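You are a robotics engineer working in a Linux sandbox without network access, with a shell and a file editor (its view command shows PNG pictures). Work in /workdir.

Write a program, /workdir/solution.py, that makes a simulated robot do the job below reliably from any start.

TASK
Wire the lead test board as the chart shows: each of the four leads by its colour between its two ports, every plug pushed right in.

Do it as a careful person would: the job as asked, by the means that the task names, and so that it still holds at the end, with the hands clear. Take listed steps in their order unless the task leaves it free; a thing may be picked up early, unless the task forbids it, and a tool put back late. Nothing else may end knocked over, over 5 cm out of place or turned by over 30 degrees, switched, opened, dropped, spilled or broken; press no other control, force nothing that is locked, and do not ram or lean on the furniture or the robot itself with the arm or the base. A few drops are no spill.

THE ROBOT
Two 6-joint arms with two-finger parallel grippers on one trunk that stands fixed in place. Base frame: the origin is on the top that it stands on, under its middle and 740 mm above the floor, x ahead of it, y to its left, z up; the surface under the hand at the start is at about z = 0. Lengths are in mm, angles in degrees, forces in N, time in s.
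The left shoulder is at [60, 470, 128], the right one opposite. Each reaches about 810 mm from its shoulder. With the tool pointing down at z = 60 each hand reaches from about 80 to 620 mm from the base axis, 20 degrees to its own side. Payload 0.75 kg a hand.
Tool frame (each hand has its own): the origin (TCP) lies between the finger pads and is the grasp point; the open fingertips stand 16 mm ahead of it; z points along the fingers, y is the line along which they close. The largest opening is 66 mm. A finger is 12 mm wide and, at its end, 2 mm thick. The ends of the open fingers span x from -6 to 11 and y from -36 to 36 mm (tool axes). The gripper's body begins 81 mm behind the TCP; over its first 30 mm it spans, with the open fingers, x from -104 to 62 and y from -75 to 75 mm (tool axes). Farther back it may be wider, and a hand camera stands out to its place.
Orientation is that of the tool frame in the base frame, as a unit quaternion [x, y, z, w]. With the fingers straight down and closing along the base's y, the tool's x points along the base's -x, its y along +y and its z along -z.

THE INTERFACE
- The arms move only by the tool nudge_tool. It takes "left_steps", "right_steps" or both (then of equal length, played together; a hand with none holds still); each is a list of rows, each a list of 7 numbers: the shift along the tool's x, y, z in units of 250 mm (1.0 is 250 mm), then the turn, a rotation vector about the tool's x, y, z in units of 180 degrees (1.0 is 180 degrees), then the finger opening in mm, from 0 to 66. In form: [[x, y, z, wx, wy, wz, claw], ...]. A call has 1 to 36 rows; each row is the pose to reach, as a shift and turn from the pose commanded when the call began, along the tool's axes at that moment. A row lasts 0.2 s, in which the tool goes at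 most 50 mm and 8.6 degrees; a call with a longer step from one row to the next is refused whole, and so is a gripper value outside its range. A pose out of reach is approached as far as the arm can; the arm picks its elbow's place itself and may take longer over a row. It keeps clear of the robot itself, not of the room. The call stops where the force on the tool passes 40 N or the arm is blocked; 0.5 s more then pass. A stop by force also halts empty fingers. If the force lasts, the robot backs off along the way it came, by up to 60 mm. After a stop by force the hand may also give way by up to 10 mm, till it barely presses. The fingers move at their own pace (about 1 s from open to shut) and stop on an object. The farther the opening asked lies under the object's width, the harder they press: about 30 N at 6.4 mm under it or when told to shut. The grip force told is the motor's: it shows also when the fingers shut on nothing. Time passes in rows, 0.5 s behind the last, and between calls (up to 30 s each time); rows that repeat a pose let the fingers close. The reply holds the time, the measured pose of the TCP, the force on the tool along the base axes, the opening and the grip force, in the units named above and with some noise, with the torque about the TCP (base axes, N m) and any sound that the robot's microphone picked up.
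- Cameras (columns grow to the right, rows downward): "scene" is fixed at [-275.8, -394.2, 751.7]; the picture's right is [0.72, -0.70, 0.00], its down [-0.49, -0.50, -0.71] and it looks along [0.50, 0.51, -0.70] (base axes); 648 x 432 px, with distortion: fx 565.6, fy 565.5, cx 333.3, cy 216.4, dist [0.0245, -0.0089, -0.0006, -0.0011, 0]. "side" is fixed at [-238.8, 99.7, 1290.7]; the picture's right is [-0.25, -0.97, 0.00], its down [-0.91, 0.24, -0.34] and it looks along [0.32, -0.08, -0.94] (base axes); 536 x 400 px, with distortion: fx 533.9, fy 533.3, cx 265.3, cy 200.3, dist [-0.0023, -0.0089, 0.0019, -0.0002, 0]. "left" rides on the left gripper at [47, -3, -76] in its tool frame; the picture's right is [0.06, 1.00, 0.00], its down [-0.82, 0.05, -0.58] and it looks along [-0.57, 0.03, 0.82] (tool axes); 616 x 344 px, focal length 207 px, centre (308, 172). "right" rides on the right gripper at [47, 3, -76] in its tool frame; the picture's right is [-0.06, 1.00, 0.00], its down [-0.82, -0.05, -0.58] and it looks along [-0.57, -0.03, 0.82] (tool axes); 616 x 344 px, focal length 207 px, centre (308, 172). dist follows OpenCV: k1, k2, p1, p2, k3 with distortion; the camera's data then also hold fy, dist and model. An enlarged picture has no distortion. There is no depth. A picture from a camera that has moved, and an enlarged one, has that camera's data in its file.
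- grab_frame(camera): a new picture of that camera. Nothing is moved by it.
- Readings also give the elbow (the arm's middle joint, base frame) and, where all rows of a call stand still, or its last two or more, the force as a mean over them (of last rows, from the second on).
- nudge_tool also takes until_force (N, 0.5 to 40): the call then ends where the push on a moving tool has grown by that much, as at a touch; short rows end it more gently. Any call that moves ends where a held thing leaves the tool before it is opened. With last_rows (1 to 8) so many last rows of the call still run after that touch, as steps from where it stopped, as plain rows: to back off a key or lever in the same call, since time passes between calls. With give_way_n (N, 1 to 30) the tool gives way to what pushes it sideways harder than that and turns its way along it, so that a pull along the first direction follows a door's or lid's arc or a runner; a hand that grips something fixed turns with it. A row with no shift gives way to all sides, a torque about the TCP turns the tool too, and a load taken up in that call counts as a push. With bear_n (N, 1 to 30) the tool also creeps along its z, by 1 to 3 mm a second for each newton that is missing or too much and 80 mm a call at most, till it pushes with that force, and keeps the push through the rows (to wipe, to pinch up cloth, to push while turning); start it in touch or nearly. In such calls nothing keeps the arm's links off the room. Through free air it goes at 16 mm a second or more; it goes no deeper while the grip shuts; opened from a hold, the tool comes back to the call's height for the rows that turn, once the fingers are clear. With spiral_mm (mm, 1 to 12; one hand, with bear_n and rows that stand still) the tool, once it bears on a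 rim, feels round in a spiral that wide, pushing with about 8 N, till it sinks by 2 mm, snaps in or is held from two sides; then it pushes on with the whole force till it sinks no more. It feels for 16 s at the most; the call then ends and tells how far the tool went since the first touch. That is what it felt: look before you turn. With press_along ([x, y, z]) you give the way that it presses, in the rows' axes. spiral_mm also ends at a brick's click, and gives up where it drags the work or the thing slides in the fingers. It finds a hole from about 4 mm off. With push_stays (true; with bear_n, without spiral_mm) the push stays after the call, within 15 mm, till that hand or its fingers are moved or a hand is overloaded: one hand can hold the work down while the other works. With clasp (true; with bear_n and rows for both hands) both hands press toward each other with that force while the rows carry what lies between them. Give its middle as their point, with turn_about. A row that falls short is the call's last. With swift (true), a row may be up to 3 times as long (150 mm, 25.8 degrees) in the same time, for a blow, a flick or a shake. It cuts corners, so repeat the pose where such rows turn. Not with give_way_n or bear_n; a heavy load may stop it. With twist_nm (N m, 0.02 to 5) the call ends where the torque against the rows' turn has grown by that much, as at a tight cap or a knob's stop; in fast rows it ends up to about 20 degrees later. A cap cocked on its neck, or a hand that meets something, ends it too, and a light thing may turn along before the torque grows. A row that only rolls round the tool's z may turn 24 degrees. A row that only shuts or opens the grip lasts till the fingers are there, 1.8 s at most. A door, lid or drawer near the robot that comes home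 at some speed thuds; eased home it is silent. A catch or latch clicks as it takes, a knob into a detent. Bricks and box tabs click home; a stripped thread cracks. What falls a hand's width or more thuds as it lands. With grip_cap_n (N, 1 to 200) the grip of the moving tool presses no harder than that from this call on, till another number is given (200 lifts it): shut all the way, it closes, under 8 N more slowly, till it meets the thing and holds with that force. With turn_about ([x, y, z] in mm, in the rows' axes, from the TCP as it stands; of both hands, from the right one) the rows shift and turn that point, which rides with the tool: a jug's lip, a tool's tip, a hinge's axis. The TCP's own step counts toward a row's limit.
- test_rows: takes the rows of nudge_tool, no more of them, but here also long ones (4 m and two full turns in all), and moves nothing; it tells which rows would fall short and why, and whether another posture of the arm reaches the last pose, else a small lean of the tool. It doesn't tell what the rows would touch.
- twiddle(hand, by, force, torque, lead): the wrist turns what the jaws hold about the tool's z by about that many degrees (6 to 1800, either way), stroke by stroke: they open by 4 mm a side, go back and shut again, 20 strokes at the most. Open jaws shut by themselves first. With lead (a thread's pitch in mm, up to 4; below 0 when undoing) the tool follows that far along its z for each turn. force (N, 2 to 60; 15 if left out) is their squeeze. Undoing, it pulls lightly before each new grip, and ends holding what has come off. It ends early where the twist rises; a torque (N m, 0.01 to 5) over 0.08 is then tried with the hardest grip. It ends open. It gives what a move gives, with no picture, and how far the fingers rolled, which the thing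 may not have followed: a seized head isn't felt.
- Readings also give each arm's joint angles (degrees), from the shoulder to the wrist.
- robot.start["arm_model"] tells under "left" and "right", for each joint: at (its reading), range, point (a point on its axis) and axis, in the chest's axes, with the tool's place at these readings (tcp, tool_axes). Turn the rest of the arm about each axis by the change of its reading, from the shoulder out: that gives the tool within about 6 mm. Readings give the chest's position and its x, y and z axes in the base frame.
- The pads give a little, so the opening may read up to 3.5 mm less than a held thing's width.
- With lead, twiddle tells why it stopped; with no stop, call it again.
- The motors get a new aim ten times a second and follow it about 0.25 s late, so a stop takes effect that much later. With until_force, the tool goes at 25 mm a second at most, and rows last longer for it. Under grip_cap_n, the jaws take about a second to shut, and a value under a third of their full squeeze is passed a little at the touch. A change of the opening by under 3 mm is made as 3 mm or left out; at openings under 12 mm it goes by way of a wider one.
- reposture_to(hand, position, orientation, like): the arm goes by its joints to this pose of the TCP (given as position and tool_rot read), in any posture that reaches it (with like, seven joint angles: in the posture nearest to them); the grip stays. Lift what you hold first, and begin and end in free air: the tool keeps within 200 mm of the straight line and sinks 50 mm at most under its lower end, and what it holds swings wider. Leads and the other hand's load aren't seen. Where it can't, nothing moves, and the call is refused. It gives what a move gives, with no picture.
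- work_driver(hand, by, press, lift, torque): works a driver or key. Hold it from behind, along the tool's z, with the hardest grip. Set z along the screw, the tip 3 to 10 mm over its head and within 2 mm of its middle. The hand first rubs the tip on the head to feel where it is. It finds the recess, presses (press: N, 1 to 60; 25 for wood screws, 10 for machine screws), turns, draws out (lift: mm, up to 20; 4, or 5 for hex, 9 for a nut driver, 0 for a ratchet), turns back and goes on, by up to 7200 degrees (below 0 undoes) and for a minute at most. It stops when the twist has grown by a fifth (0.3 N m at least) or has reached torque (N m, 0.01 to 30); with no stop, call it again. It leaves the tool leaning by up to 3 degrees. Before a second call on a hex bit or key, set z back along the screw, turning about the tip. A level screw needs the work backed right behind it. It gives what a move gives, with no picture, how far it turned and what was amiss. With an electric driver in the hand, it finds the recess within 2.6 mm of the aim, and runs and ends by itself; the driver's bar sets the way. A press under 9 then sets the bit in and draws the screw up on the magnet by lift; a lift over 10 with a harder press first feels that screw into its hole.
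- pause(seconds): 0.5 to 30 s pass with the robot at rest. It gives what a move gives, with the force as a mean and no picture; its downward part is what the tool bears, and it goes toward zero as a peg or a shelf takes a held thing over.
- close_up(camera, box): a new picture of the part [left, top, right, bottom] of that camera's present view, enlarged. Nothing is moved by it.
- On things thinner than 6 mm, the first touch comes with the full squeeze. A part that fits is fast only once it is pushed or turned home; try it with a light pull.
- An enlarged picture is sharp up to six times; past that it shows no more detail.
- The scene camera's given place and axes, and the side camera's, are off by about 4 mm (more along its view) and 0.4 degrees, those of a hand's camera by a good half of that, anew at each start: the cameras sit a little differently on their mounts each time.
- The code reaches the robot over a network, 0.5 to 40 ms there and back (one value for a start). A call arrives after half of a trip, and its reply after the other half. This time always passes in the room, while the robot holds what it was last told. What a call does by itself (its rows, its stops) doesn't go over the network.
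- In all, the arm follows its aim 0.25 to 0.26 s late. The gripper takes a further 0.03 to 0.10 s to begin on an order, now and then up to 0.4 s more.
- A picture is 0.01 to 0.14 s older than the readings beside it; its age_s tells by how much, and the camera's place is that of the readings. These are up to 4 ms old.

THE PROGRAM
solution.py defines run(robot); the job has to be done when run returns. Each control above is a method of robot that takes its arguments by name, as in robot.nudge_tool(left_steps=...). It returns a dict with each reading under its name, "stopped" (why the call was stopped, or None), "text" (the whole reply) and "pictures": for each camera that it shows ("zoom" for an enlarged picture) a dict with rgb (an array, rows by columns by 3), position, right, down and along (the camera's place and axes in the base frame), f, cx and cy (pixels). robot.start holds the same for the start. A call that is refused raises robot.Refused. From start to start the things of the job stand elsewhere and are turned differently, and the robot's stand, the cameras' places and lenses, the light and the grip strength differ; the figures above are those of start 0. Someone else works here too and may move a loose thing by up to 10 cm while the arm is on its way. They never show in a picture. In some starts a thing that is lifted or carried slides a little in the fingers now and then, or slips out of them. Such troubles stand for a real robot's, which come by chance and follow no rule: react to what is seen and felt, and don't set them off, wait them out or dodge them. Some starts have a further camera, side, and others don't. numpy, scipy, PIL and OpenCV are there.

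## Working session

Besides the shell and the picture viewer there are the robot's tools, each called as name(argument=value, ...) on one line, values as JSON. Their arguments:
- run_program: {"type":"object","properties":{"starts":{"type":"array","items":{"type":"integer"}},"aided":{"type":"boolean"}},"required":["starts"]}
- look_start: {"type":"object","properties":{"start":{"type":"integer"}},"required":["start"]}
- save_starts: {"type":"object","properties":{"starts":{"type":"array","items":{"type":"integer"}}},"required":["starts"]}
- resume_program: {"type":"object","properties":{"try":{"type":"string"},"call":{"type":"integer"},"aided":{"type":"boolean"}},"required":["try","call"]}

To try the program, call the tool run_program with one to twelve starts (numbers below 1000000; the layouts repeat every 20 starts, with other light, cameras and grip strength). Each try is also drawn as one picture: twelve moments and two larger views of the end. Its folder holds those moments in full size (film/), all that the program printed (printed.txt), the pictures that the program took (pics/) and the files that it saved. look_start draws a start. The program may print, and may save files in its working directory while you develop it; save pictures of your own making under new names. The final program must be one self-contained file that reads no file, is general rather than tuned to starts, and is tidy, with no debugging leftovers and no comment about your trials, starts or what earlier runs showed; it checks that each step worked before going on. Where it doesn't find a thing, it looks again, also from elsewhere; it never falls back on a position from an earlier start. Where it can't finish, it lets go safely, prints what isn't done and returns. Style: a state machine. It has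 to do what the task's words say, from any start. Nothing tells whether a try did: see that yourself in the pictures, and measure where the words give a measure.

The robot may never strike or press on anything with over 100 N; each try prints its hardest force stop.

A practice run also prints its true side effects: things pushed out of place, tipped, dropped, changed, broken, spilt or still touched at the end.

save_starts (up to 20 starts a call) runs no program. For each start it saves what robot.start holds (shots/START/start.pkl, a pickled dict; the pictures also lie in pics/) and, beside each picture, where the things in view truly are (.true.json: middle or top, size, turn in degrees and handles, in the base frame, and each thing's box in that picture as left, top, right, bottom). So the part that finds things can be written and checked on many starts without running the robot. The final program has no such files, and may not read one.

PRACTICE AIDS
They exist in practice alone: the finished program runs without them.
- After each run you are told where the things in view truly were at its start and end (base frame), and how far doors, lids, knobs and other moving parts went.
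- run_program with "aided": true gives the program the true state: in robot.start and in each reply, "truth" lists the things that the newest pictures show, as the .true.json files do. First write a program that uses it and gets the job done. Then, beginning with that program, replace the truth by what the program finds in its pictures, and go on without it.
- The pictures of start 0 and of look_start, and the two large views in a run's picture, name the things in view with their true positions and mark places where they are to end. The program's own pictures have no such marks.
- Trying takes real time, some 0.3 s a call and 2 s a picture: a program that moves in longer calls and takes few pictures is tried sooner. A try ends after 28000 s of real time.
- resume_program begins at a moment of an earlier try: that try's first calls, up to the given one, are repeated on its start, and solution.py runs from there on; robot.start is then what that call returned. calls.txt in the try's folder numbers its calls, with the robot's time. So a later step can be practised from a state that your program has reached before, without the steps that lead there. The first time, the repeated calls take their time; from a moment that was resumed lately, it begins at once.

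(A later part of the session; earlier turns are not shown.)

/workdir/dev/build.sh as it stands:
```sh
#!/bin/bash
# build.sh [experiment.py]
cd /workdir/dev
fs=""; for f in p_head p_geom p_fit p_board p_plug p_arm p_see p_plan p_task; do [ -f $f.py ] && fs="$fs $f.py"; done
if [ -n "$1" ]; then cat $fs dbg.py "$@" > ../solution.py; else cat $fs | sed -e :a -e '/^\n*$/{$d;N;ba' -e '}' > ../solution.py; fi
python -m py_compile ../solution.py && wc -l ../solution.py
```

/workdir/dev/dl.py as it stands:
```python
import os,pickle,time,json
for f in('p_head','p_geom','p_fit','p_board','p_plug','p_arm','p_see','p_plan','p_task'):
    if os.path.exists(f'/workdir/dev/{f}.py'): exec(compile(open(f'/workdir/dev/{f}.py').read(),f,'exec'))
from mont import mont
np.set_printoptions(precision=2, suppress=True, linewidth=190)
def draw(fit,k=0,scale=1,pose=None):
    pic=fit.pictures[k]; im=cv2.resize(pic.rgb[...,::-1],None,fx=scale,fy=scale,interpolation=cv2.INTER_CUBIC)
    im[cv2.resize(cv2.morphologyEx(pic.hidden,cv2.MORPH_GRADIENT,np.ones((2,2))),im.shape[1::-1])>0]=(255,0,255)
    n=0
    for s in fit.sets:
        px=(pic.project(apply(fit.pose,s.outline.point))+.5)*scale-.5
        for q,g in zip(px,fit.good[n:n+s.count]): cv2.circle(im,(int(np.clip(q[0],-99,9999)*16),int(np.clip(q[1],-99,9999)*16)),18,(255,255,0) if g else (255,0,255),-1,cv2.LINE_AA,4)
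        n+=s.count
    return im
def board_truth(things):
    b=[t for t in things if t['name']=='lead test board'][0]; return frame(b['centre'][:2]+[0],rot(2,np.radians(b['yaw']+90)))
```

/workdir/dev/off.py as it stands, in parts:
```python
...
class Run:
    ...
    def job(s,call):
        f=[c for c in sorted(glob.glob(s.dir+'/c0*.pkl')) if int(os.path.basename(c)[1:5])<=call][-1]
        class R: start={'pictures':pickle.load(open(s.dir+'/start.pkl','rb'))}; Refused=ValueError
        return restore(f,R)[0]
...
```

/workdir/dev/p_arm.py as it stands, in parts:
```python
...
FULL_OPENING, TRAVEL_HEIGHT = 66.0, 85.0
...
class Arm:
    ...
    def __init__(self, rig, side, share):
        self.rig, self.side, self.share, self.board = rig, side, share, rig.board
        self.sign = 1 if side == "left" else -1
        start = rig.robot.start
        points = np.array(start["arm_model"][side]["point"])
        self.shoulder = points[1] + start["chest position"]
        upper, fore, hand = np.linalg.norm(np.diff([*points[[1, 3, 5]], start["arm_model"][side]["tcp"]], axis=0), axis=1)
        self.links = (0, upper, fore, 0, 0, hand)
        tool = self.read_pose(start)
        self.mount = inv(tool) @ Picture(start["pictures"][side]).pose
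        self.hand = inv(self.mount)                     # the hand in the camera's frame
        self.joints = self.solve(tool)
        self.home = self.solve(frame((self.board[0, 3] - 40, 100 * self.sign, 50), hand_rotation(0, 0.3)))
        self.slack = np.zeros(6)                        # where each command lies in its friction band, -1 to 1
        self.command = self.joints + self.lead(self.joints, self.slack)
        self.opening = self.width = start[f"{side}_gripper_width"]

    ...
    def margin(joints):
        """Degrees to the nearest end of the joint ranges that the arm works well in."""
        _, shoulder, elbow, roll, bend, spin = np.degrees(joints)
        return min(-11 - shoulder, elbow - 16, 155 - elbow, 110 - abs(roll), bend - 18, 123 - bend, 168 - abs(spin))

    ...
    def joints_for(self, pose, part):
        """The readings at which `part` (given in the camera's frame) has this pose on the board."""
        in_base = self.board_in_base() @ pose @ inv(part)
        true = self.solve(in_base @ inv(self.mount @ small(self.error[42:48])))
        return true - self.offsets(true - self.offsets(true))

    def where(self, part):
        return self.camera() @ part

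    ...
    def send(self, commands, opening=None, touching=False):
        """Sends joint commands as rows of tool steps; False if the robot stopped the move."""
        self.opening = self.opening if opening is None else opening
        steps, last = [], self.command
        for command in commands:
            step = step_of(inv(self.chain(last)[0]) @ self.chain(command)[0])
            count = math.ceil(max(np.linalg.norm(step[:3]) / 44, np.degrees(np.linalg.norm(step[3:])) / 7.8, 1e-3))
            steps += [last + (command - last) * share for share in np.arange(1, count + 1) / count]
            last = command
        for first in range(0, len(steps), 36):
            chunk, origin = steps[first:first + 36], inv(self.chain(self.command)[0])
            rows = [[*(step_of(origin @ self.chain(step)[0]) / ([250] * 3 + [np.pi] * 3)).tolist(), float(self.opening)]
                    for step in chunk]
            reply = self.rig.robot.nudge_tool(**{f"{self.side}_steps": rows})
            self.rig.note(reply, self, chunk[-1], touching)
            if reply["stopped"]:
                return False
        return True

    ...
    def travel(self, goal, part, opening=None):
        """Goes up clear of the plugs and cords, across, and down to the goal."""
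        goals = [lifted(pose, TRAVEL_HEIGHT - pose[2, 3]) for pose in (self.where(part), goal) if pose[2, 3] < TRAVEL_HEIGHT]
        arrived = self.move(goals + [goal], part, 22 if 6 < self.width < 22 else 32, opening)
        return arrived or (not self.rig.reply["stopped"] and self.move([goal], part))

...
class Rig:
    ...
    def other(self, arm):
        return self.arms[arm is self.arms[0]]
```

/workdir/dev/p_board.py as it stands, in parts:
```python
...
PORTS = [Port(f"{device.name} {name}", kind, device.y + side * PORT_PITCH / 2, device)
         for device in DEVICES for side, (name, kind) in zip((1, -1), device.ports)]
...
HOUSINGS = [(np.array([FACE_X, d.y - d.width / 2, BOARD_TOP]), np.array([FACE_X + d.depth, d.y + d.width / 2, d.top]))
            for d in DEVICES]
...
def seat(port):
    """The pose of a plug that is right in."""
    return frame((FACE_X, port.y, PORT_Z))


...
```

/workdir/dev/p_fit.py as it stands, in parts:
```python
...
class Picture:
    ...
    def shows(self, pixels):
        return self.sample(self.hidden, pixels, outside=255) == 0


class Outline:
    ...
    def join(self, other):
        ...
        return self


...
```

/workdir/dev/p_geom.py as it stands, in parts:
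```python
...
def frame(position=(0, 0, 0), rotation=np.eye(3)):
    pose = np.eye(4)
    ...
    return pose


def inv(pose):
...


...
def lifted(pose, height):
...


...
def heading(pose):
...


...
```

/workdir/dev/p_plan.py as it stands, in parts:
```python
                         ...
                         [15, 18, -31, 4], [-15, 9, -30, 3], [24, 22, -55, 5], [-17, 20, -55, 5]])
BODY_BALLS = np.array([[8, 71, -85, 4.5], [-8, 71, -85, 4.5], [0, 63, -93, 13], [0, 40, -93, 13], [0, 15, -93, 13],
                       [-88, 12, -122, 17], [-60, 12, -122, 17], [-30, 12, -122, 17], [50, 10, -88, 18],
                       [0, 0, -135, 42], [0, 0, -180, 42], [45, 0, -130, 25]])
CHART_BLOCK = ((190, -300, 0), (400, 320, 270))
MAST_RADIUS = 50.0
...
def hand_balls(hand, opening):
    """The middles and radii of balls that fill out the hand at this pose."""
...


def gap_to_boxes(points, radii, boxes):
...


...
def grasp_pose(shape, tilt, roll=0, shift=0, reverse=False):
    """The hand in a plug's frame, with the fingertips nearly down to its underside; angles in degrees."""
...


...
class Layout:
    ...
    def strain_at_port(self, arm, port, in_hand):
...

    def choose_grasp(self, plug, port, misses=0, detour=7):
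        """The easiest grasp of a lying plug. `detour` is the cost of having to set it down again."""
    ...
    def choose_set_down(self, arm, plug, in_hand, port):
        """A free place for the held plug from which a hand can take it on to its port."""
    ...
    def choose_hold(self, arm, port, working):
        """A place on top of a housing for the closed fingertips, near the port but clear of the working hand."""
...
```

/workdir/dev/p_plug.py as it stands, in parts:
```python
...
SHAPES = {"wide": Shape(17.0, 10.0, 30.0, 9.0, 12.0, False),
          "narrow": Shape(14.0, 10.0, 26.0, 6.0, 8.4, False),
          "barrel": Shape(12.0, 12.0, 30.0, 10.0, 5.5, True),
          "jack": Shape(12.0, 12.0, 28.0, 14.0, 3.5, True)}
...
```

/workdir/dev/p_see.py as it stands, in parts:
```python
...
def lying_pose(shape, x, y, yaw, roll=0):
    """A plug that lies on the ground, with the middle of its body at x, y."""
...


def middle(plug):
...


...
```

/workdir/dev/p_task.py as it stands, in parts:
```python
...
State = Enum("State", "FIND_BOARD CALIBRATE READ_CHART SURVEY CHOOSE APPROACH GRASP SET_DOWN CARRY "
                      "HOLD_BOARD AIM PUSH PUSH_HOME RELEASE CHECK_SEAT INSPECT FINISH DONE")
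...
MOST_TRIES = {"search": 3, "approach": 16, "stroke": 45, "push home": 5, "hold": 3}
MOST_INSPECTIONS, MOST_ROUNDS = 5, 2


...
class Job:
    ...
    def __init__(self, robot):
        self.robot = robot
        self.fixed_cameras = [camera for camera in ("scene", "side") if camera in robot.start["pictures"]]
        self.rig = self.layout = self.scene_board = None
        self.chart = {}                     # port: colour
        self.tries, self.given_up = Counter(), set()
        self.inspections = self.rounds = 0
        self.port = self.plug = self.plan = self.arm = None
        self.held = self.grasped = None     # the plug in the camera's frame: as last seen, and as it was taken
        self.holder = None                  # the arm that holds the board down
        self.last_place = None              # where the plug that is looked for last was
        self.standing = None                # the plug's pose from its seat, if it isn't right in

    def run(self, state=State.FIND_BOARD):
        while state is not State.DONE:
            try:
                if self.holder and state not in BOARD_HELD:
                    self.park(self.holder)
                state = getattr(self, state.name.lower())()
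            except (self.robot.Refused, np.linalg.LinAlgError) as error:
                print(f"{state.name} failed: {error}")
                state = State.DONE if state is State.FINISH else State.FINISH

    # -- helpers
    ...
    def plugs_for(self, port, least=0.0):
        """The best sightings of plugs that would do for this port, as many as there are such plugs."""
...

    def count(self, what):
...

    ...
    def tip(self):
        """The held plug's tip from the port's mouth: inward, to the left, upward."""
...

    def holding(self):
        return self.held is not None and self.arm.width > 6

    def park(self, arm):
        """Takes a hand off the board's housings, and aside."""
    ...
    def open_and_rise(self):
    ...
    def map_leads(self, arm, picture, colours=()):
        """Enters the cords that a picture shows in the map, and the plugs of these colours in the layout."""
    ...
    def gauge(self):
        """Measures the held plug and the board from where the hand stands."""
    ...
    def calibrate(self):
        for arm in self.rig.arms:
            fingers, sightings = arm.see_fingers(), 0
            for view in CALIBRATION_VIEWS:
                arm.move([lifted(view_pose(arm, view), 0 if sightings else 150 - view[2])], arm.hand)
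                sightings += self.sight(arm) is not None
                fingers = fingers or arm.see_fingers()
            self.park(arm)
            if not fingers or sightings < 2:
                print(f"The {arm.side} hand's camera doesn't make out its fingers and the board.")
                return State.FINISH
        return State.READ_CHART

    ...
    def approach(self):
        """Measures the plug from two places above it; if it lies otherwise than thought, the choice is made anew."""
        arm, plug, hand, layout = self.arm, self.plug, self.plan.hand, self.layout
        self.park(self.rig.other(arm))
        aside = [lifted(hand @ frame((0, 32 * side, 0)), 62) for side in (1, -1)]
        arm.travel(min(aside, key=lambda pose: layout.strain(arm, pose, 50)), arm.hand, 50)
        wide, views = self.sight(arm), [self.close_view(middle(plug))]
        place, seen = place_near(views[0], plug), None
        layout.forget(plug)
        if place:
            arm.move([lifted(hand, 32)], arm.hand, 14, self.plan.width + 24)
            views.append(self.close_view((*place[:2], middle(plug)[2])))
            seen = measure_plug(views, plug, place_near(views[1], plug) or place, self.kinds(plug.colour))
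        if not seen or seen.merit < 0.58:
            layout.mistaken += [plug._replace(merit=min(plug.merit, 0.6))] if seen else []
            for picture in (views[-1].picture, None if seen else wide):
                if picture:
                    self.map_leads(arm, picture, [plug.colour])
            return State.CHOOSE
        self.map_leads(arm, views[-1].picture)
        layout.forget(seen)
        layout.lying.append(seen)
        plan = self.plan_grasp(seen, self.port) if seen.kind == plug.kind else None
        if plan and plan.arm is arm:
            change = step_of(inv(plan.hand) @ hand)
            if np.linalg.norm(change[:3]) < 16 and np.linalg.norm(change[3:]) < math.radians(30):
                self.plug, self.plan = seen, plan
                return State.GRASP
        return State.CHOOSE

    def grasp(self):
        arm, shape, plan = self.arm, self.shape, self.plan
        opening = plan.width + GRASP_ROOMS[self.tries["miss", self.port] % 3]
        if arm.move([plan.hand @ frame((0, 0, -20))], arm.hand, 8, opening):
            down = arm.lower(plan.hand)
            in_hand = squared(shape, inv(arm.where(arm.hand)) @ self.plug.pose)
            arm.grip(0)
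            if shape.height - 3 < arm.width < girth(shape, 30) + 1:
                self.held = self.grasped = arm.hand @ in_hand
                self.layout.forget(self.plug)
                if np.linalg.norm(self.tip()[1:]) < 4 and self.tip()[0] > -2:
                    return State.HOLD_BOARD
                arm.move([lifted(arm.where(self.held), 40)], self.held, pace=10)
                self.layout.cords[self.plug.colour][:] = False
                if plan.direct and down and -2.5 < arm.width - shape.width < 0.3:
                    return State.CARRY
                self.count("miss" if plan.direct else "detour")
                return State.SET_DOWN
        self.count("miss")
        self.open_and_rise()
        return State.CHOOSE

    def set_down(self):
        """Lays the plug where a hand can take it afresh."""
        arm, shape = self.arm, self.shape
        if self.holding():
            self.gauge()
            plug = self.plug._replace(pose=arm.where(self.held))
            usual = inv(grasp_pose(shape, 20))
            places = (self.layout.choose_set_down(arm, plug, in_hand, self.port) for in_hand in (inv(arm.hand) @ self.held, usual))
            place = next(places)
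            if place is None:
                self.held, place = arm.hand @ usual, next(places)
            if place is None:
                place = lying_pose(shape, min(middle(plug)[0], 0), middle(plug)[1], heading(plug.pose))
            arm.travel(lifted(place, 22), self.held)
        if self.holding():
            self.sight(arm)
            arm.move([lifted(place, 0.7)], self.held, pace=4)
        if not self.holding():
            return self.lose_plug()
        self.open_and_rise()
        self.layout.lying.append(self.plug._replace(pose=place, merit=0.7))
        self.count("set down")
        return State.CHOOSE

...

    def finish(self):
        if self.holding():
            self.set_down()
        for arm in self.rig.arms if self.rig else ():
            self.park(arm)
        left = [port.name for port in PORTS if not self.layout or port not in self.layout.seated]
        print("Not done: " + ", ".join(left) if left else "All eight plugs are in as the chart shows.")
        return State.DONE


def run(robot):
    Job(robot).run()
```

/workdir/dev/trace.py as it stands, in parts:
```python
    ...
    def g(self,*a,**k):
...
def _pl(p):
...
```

View /workdir/v/a.png

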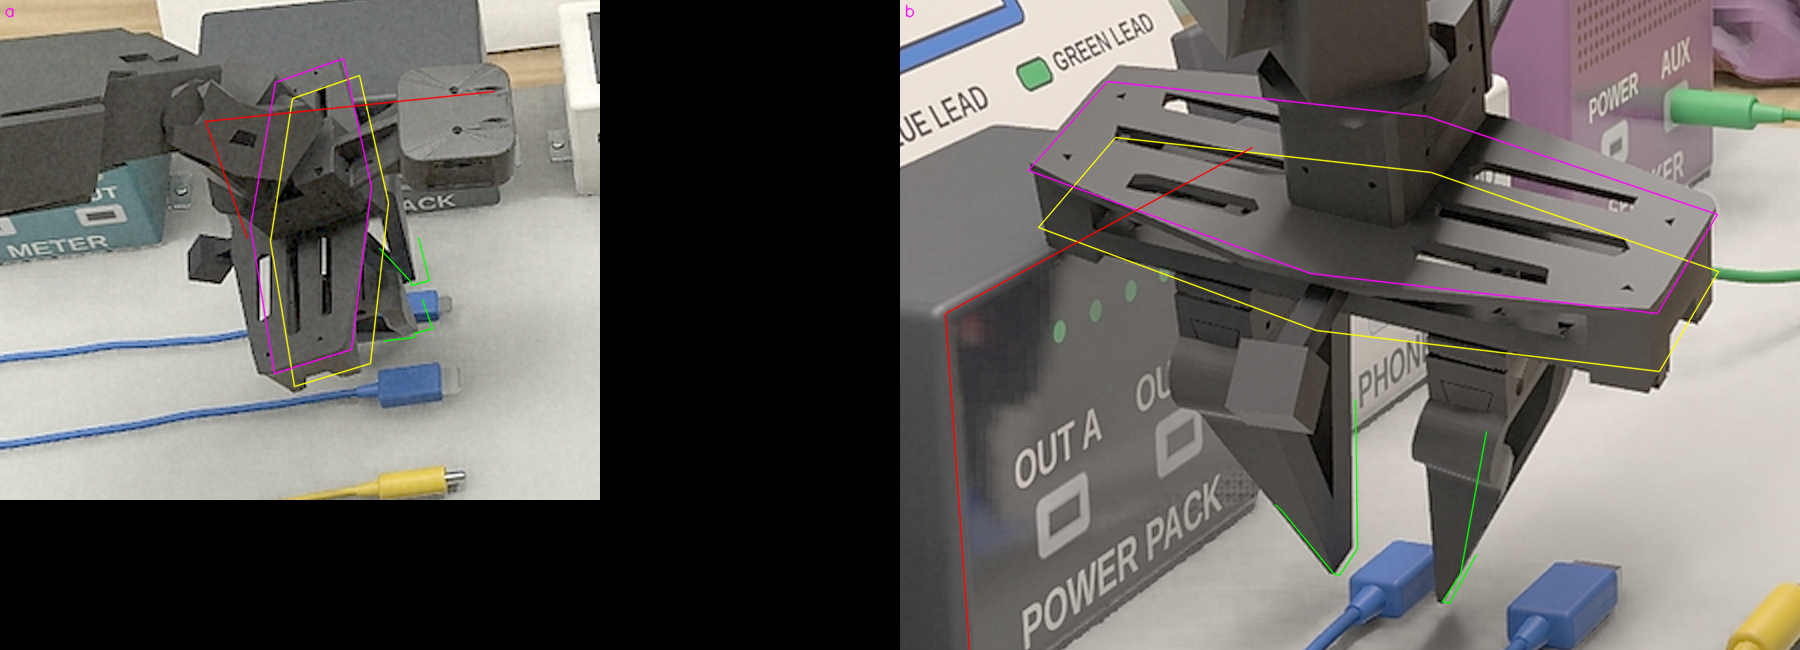

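```bash
cd /workdir/dev; cat t_plan.py | head -60; cat off.py | head -40; cp p_plan.py /tmp/p_plan_old.py
```

```text
exec(open('off.py').read())
r=Run('016')
for call in (29,93,523,586,232):
    j=r.job(call); j.layout.mistaken=[]; j.layout.cords={c:np.zeros(PLAN[0].shape,bool) for c in COLOURS}; j.port=None
    t=time.process_time(); st=j.choose(); 
    print(call,st,j.port.name,j.plug[:2],j.plan.arm.side,j.plan.direct,j.plan.hand[:3,3],j.plan.hand[:3,2],time.process_time()-t)
    if not j.plan.direct:
        t=time.process_time(); j.layout.forget(j.plug); j.arm.width=j.plan.width
        pl=j.layout.choose_set_down(j.arm,j.plug,squared(j.shape,inv(j.plan.hand)@j.plug.pose),j.port); print('   set down',middle(j.plug._replace(pose=pl)),np.degrees(heading(pl)),roll_of(pl),time.process_time()-t)
j=r.job(232); j.layout.cords={c:np.zeros(PLAN[0].shape,bool) for c in COLOURS}; j.port=PORTS[2]; j.layout.lying=[]
for roll,z in ((10,0),(20,0),(35,0),(-48,2),(70,0),(90,0)):
    p=Plug('red','wide',lifted(lying_pose(SHAPES['wide'],34,111,np.radians(-48),roll),z),.9); g=j.layout.choose_grasp(p,j.port)
    ih=squared(j.shape,inv(g.hand)@p.pose); g.arm.width=g.width;t=time.process_time();  pl=j.layout.choose_set_down(g.arm,p,ih,j.port)
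    print(roll,g.arm.side,g.direct,round(g.width,1),'hand roll',round(roll_of(g.hand)),'tip z',apply(g.hand,FINGERTIP)[2].round(1),'->',middle(p._replace(pose=pl)),round(np.degrees(heading(pl))),round(roll_of(pl)),round(roll_of(pl@inv(ih))),time.process_time()-t)
# offline access to a run: job state from checkpoints, pictures by call number
exec(open('/workdir/dev/dl.py').read())
import glob,gzip,pickle as _pk
from pv import picmap
_t=open('/workdir/dev/trace.py').read(); exec(_t[_t.index('def _flat'):_t.index('def _state(name)')])
_t=open('/workdir/dev/dbg.py').read(); exec(_t[_t.index('def sd'):_t.index('class Spy')]); exec(_t[_t.index('def draw'):_t.index('def show')])
class Run:
    def __init__(s,name):
        s.dir=glob.glob('/workdir/runs/'+name+'*')[0]; s.map=picmap(s.dir)[0]
    def data(s,call):
        f=s.map[call]; d=json.load(open(f[:-4]+'.json')); d['rgb']=cv2.imread(f)[...,::-1].copy(); return d
    def job(s,call):
        f=[c for c in sorted(glob.glob(s.dir+'/c0*.pkl')) if int(os.path.basename(c)[1:5])<=call][-1]
        class R: start={'pictures':pickle.load(open(s.dir+'/start.pkl','rb'))}; Refused=ValueError
        return restore(f,R)[0]
    def pic(s,j,side,wide,width,*others):
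        """sets the arm at the wide picture's place; gives the pictures"""
        arm=j.rig.arms[side=='right']; ps=[Picture(s.data(c)) for c in (wide,*others)]
        arm.joints=arm.solve(ps[0].pose@inv(arm.mount)); arm.width=width
        for p in ps: arm.mask_fingers(p)
        return arm,ps
```

```bash
cd /workdir/dev; python - <<'E'
s=open('p_plan.py').read()
old=s[s.index("BODY_BALLS = "):s.index("CHART_BLOCK")]
new='''BODY_BALLS = np.array([[15, 71, -80.5, 4.5], [-15, 71, -80.5, 4.5], [15, 61, -80.5, 4.5], [-15, 61, -80.5, 4.5],
                       [12, 66, -89, 9], [-12, 66, -89, 9], [17, 40, -89, 9], [-17, 40, -89, 9], [-21, 12, -89, 9],
                       [-88, 12, -122, 17], [-60, 12, -122, 17], [-30, 12, -122, 17], [50, 10, -88, 18],
                       [0, 0, -135, 42], [0, 0, -180, 42], [45, 0, -130, 25]])
'''
open('p_plan.py','w').write(s.replace(old,new))
s=open('p_arm.py').read()
s=s.replace('''        self.opening = self.width = start[f"{side}_gripper_width"]''','''        self.opening, self.width = FULL_OPENING, start[f"{side}_gripper_width"]''')
s=s.replace('''        self.opening = self.opening if opening is None else opening
''','''        self.opening = self.opening if opening is None else min(opening, FULL_OPENING)
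''')
open('p_arm.py','w').write(s)
E
cat > t_plan2.py <<'E'
exec(open('off.py').read())
import sys
NEW=BODY_BALLS; _o={'np':np}; _s=open('/tmp/p_plan_old.py').read(); exec(_s[_s.index("BODY_BALLS = "):_s.index("CHART_BLOCK")],_o); OLD=_o['BODY_BALLS']
for name in ('020_start40','020_start43','020_start44','020_start46','020_start58','019_start32'):
    r=Run(name); c=int(os.path.basename(sorted(glob.glob(r.dir+'/c0*.pkl'))[0])[1:5]); j=r.job(c); print(name)
    for port in PORTS:
        for plug in j.plugs_for(port):
            out=[]
            for B in (OLD,NEW):
                BODY_BALLS=B; g=j.layout.choose_grasp(plug,port)
                if g is None: out.append('none'); continue
                p,rad=hand_balls(g.hand,g.width+12); room=gap_to_boxes(p,rad,HOUSINGS)
                out.append(f'{g.arm.side} {g.direct} z{g.hand[:3,2]} room {room:.1f} m{g.arm.margin(g.arm.joints_for(g.hand,g.arm.hand)):.0f}')
            if out[0].split('room')[0]!=out[1].split('room')[0]: print('  ',port.name,_pl(plug),*out,sep=' | ')
    for port in PORTS:
        out=[]
        for B in (OLD,NEW):
            BODY_BALLS=B; a=j.rig.arms[port.y<0]; sh=SHAPES[port.kind]
            working=[seat(port)@frame((-back,0,0))@grasp_pose(sh,20) for back in(0,40)]; balls=[hand_balls(h,30) for h in working]
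            sp=j.layout.choose_hold(j.rig.other(a),port,[np.concatenate(x) for x in zip(*balls)])
            out.append(f'{sp is not None and (sp[:3,3],sp[:3,2])} {j.layout.strain_at_port(a,port,inv(grasp_pose(sh,20))):.1f}')
        if out[0]!=out[1]: print('   hold',port.name,*out,sep=' | ')
E
python t_plan2.py 2>&1 | sed 's/array//g' | cut -c1-220
```

```text
020_start40
Traceback (most recent call last):
  File "/workdir/dev/t_plan2.py", line 14, in <module>
    if out[0].split('room')[0]!=out[1].split('room')[0]: print('  ',port.name,_pl(plug),*out,sep=' | ')
                                                                              ^^^
NameError: name '_pl' is not defined. Did you mean: '_pk'?
```

```bash
cd /workdir/dev; sed -i "s/_pl(plug)/plug.colour,middle(plug).round()/" t_plan2.py; python t_plan2.py 2>&1 | sed 's/array//g' | cut -c1-220
```

```text
020_start40
   | SPEAKER POWER | blue | [10. 68. 13.] | left False z[ 0.12 -0.24 -0.96] room 9.4 m19 | left False z[ 0.12 -0.1  -0.99] room 6.6 m30
020_start43
   | SPEAKER POWER | blue | [10. 68. 13.] | left False z[ 0.   -0.1  -0.99] room 2.3 m32 | left False z[ 0.12 -0.1  -0.99] room 6.6 m25
020_start44
   | SPEAKER POWER | blue | [10. 68. 13.] | left False z[ 0.11 -0.34 -0.93] room 6.4 m23 | left False z[ 0.12 -0.24 -0.96] room 3.4 m30
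020_start46
   | SPEAKER POWER | blue | [10. 68. 13.] | left False z[ 0.12 -0.34 -0.93] room 6.4 m28 | left False z[ 0.12 -0.1  -0.99] room 6.6 m28
020_start58
   | SPEAKER POWER | blue | [10. 68. 13.] | left False z[ 0.12 -0.34 -0.93] room 6.4 m18 | left False z[ 0.12 -0.1  -0.99] room 6.6 m35
019_start32
   | SPEAKER POWER | blue | [10. 68. 13.] | left False z[ 0.12 -0.34 -0.93] room 6.4 m18 | left False z[ 0.12 -0.24 -0.96] room 3.4 m22
```

```bash
cd /workdir/dev; python - <<'E'
s=open('p_task.py').read()
def rep(a,b):
    global s
    assert s.count(a)==1,(s.count(a),a); s=s.replace(a,b)
rep('''MOST_INSPECTIONS, MOST_ROUNDS = 5, 2
''','''MOST_INSPECTIONS, MOST_ROUNDS, MOST_FAULTS = 5, 2, 4
''')
rep('''        self.inspections = self.rounds = 0
''','''        self.inspections = self.rounds = self.faults = 0
''')
rep('''            except (self.robot.Refused, np.linalg.LinAlgError) as error:
                print(f"{state.name} failed: {error}")
                state = State.DONE if state is State.FINISH else State.FINISH
''','''            except (self.robot.Refused, ValueError, cv2.error) as error:
                print(f"{state.name} broke off: {error}")
                state = self.after_fault(state)
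        left = [port.name for port in PORTS if not self.layout or port not in self.layout.seated]
        print("Not done: " + ", ".join(left) if left else "All eight plugs are in as the chart shows.")

    def after_fault(self, state):
        """One of the first states is begun again; later on, the plug is let go safely and the choice made anew."""
        self.faults += 1
        if self.faults > MOST_FAULTS:
            return State.DONE if state is State.FINISH else State.FINISH
        if not self.chart or state is State.FINISH:
            return state
        if self.held is None:
            return State.CHOOSE
        return State.RELEASE if self.in_port() else State.SET_DOWN
''')
rep('''    def holding(self):
''','''    def in_port(self):
        inward, *aside = self.tip()
        return inward > -2 and np.hypot(*aside) < 4

    def holding(self):
''')
rep('''                if np.linalg.norm(self.tip()[1:]) < 4 and self.tip()[0] > -2:
''','''                if self.in_port():
''')
rep('''                print(f"The {arm.side} hand's camera doesn't make out its fingers and the board.")
                return State.FINISH
''','''                print(f"The {arm.side} hand's camera doesn't make out its fingers and the board.")
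                return State.CALIBRATE if self.count("calibrate") < MOST_ROUNDS else State.FINISH
''')
rep('''            layout.mistaken += [plug._replace(merit=min(plug.merit, 0.6))] if seen else []
            for picture in (views[-1].picture, None if seen else wide):
                if picture:
                    self.map_leads(arm, picture, [plug.colour])
            return State.CHOOSE
''','''            if seen:
                layout.mistaken.append(plug._replace(merit=min(plug.merit, 0.6)))
            self.map_leads(arm, views[-1].picture, [plug.colour])
            if wide and not seen:
                self.map_leads(arm, wide, [plug.colour])
            return State.CHOOSE
''')
old=s[s.index('    def set_down(self):'):s.index('            arm.travel(lifted(place, 22), self.held)')]
rep(old,'''    def free_place(self):
        """Where to lay the held plug. If it sits too oddly in the fingers for any place, the usual grip is assumed."""
        arm, shape = self.arm, self.shape
        plug = self.plug._replace(pose=arm.where(self.held))
        for held in (self.held, arm.hand @ inv(grasp_pose(shape, 20))):
            self.held = held
            place = self.layout.choose_set_down(arm, plug, inv(arm.hand) @ held, self.port)
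            if place is not None:
                return place
        return lying_pose(shape, min(middle(plug)[0], 0), middle(plug)[1], heading(plug.pose))

    def set_down(self):
        """Lays the plug where a hand can take it afresh."""
        arm = self.arm
        if self.holding():
            self.gauge()
            place = self.free_place()
''')
old=s[s.index('    def finish(self):'):s.index('\n\ndef run(robot)')]
rep(old,'''    def finish(self):
        if self.held is not None and self.in_port():
            self.open_and_rise()
        elif self.held is not None:
            self.set_down()
        for arm in self.rig.arms if self.rig else ():
            self.park(arm)
        return State.DONE
''')
open('p_task.py','w').write(s)
E
./build.sh trace.py
```

```text
1863 ../solution.py
```

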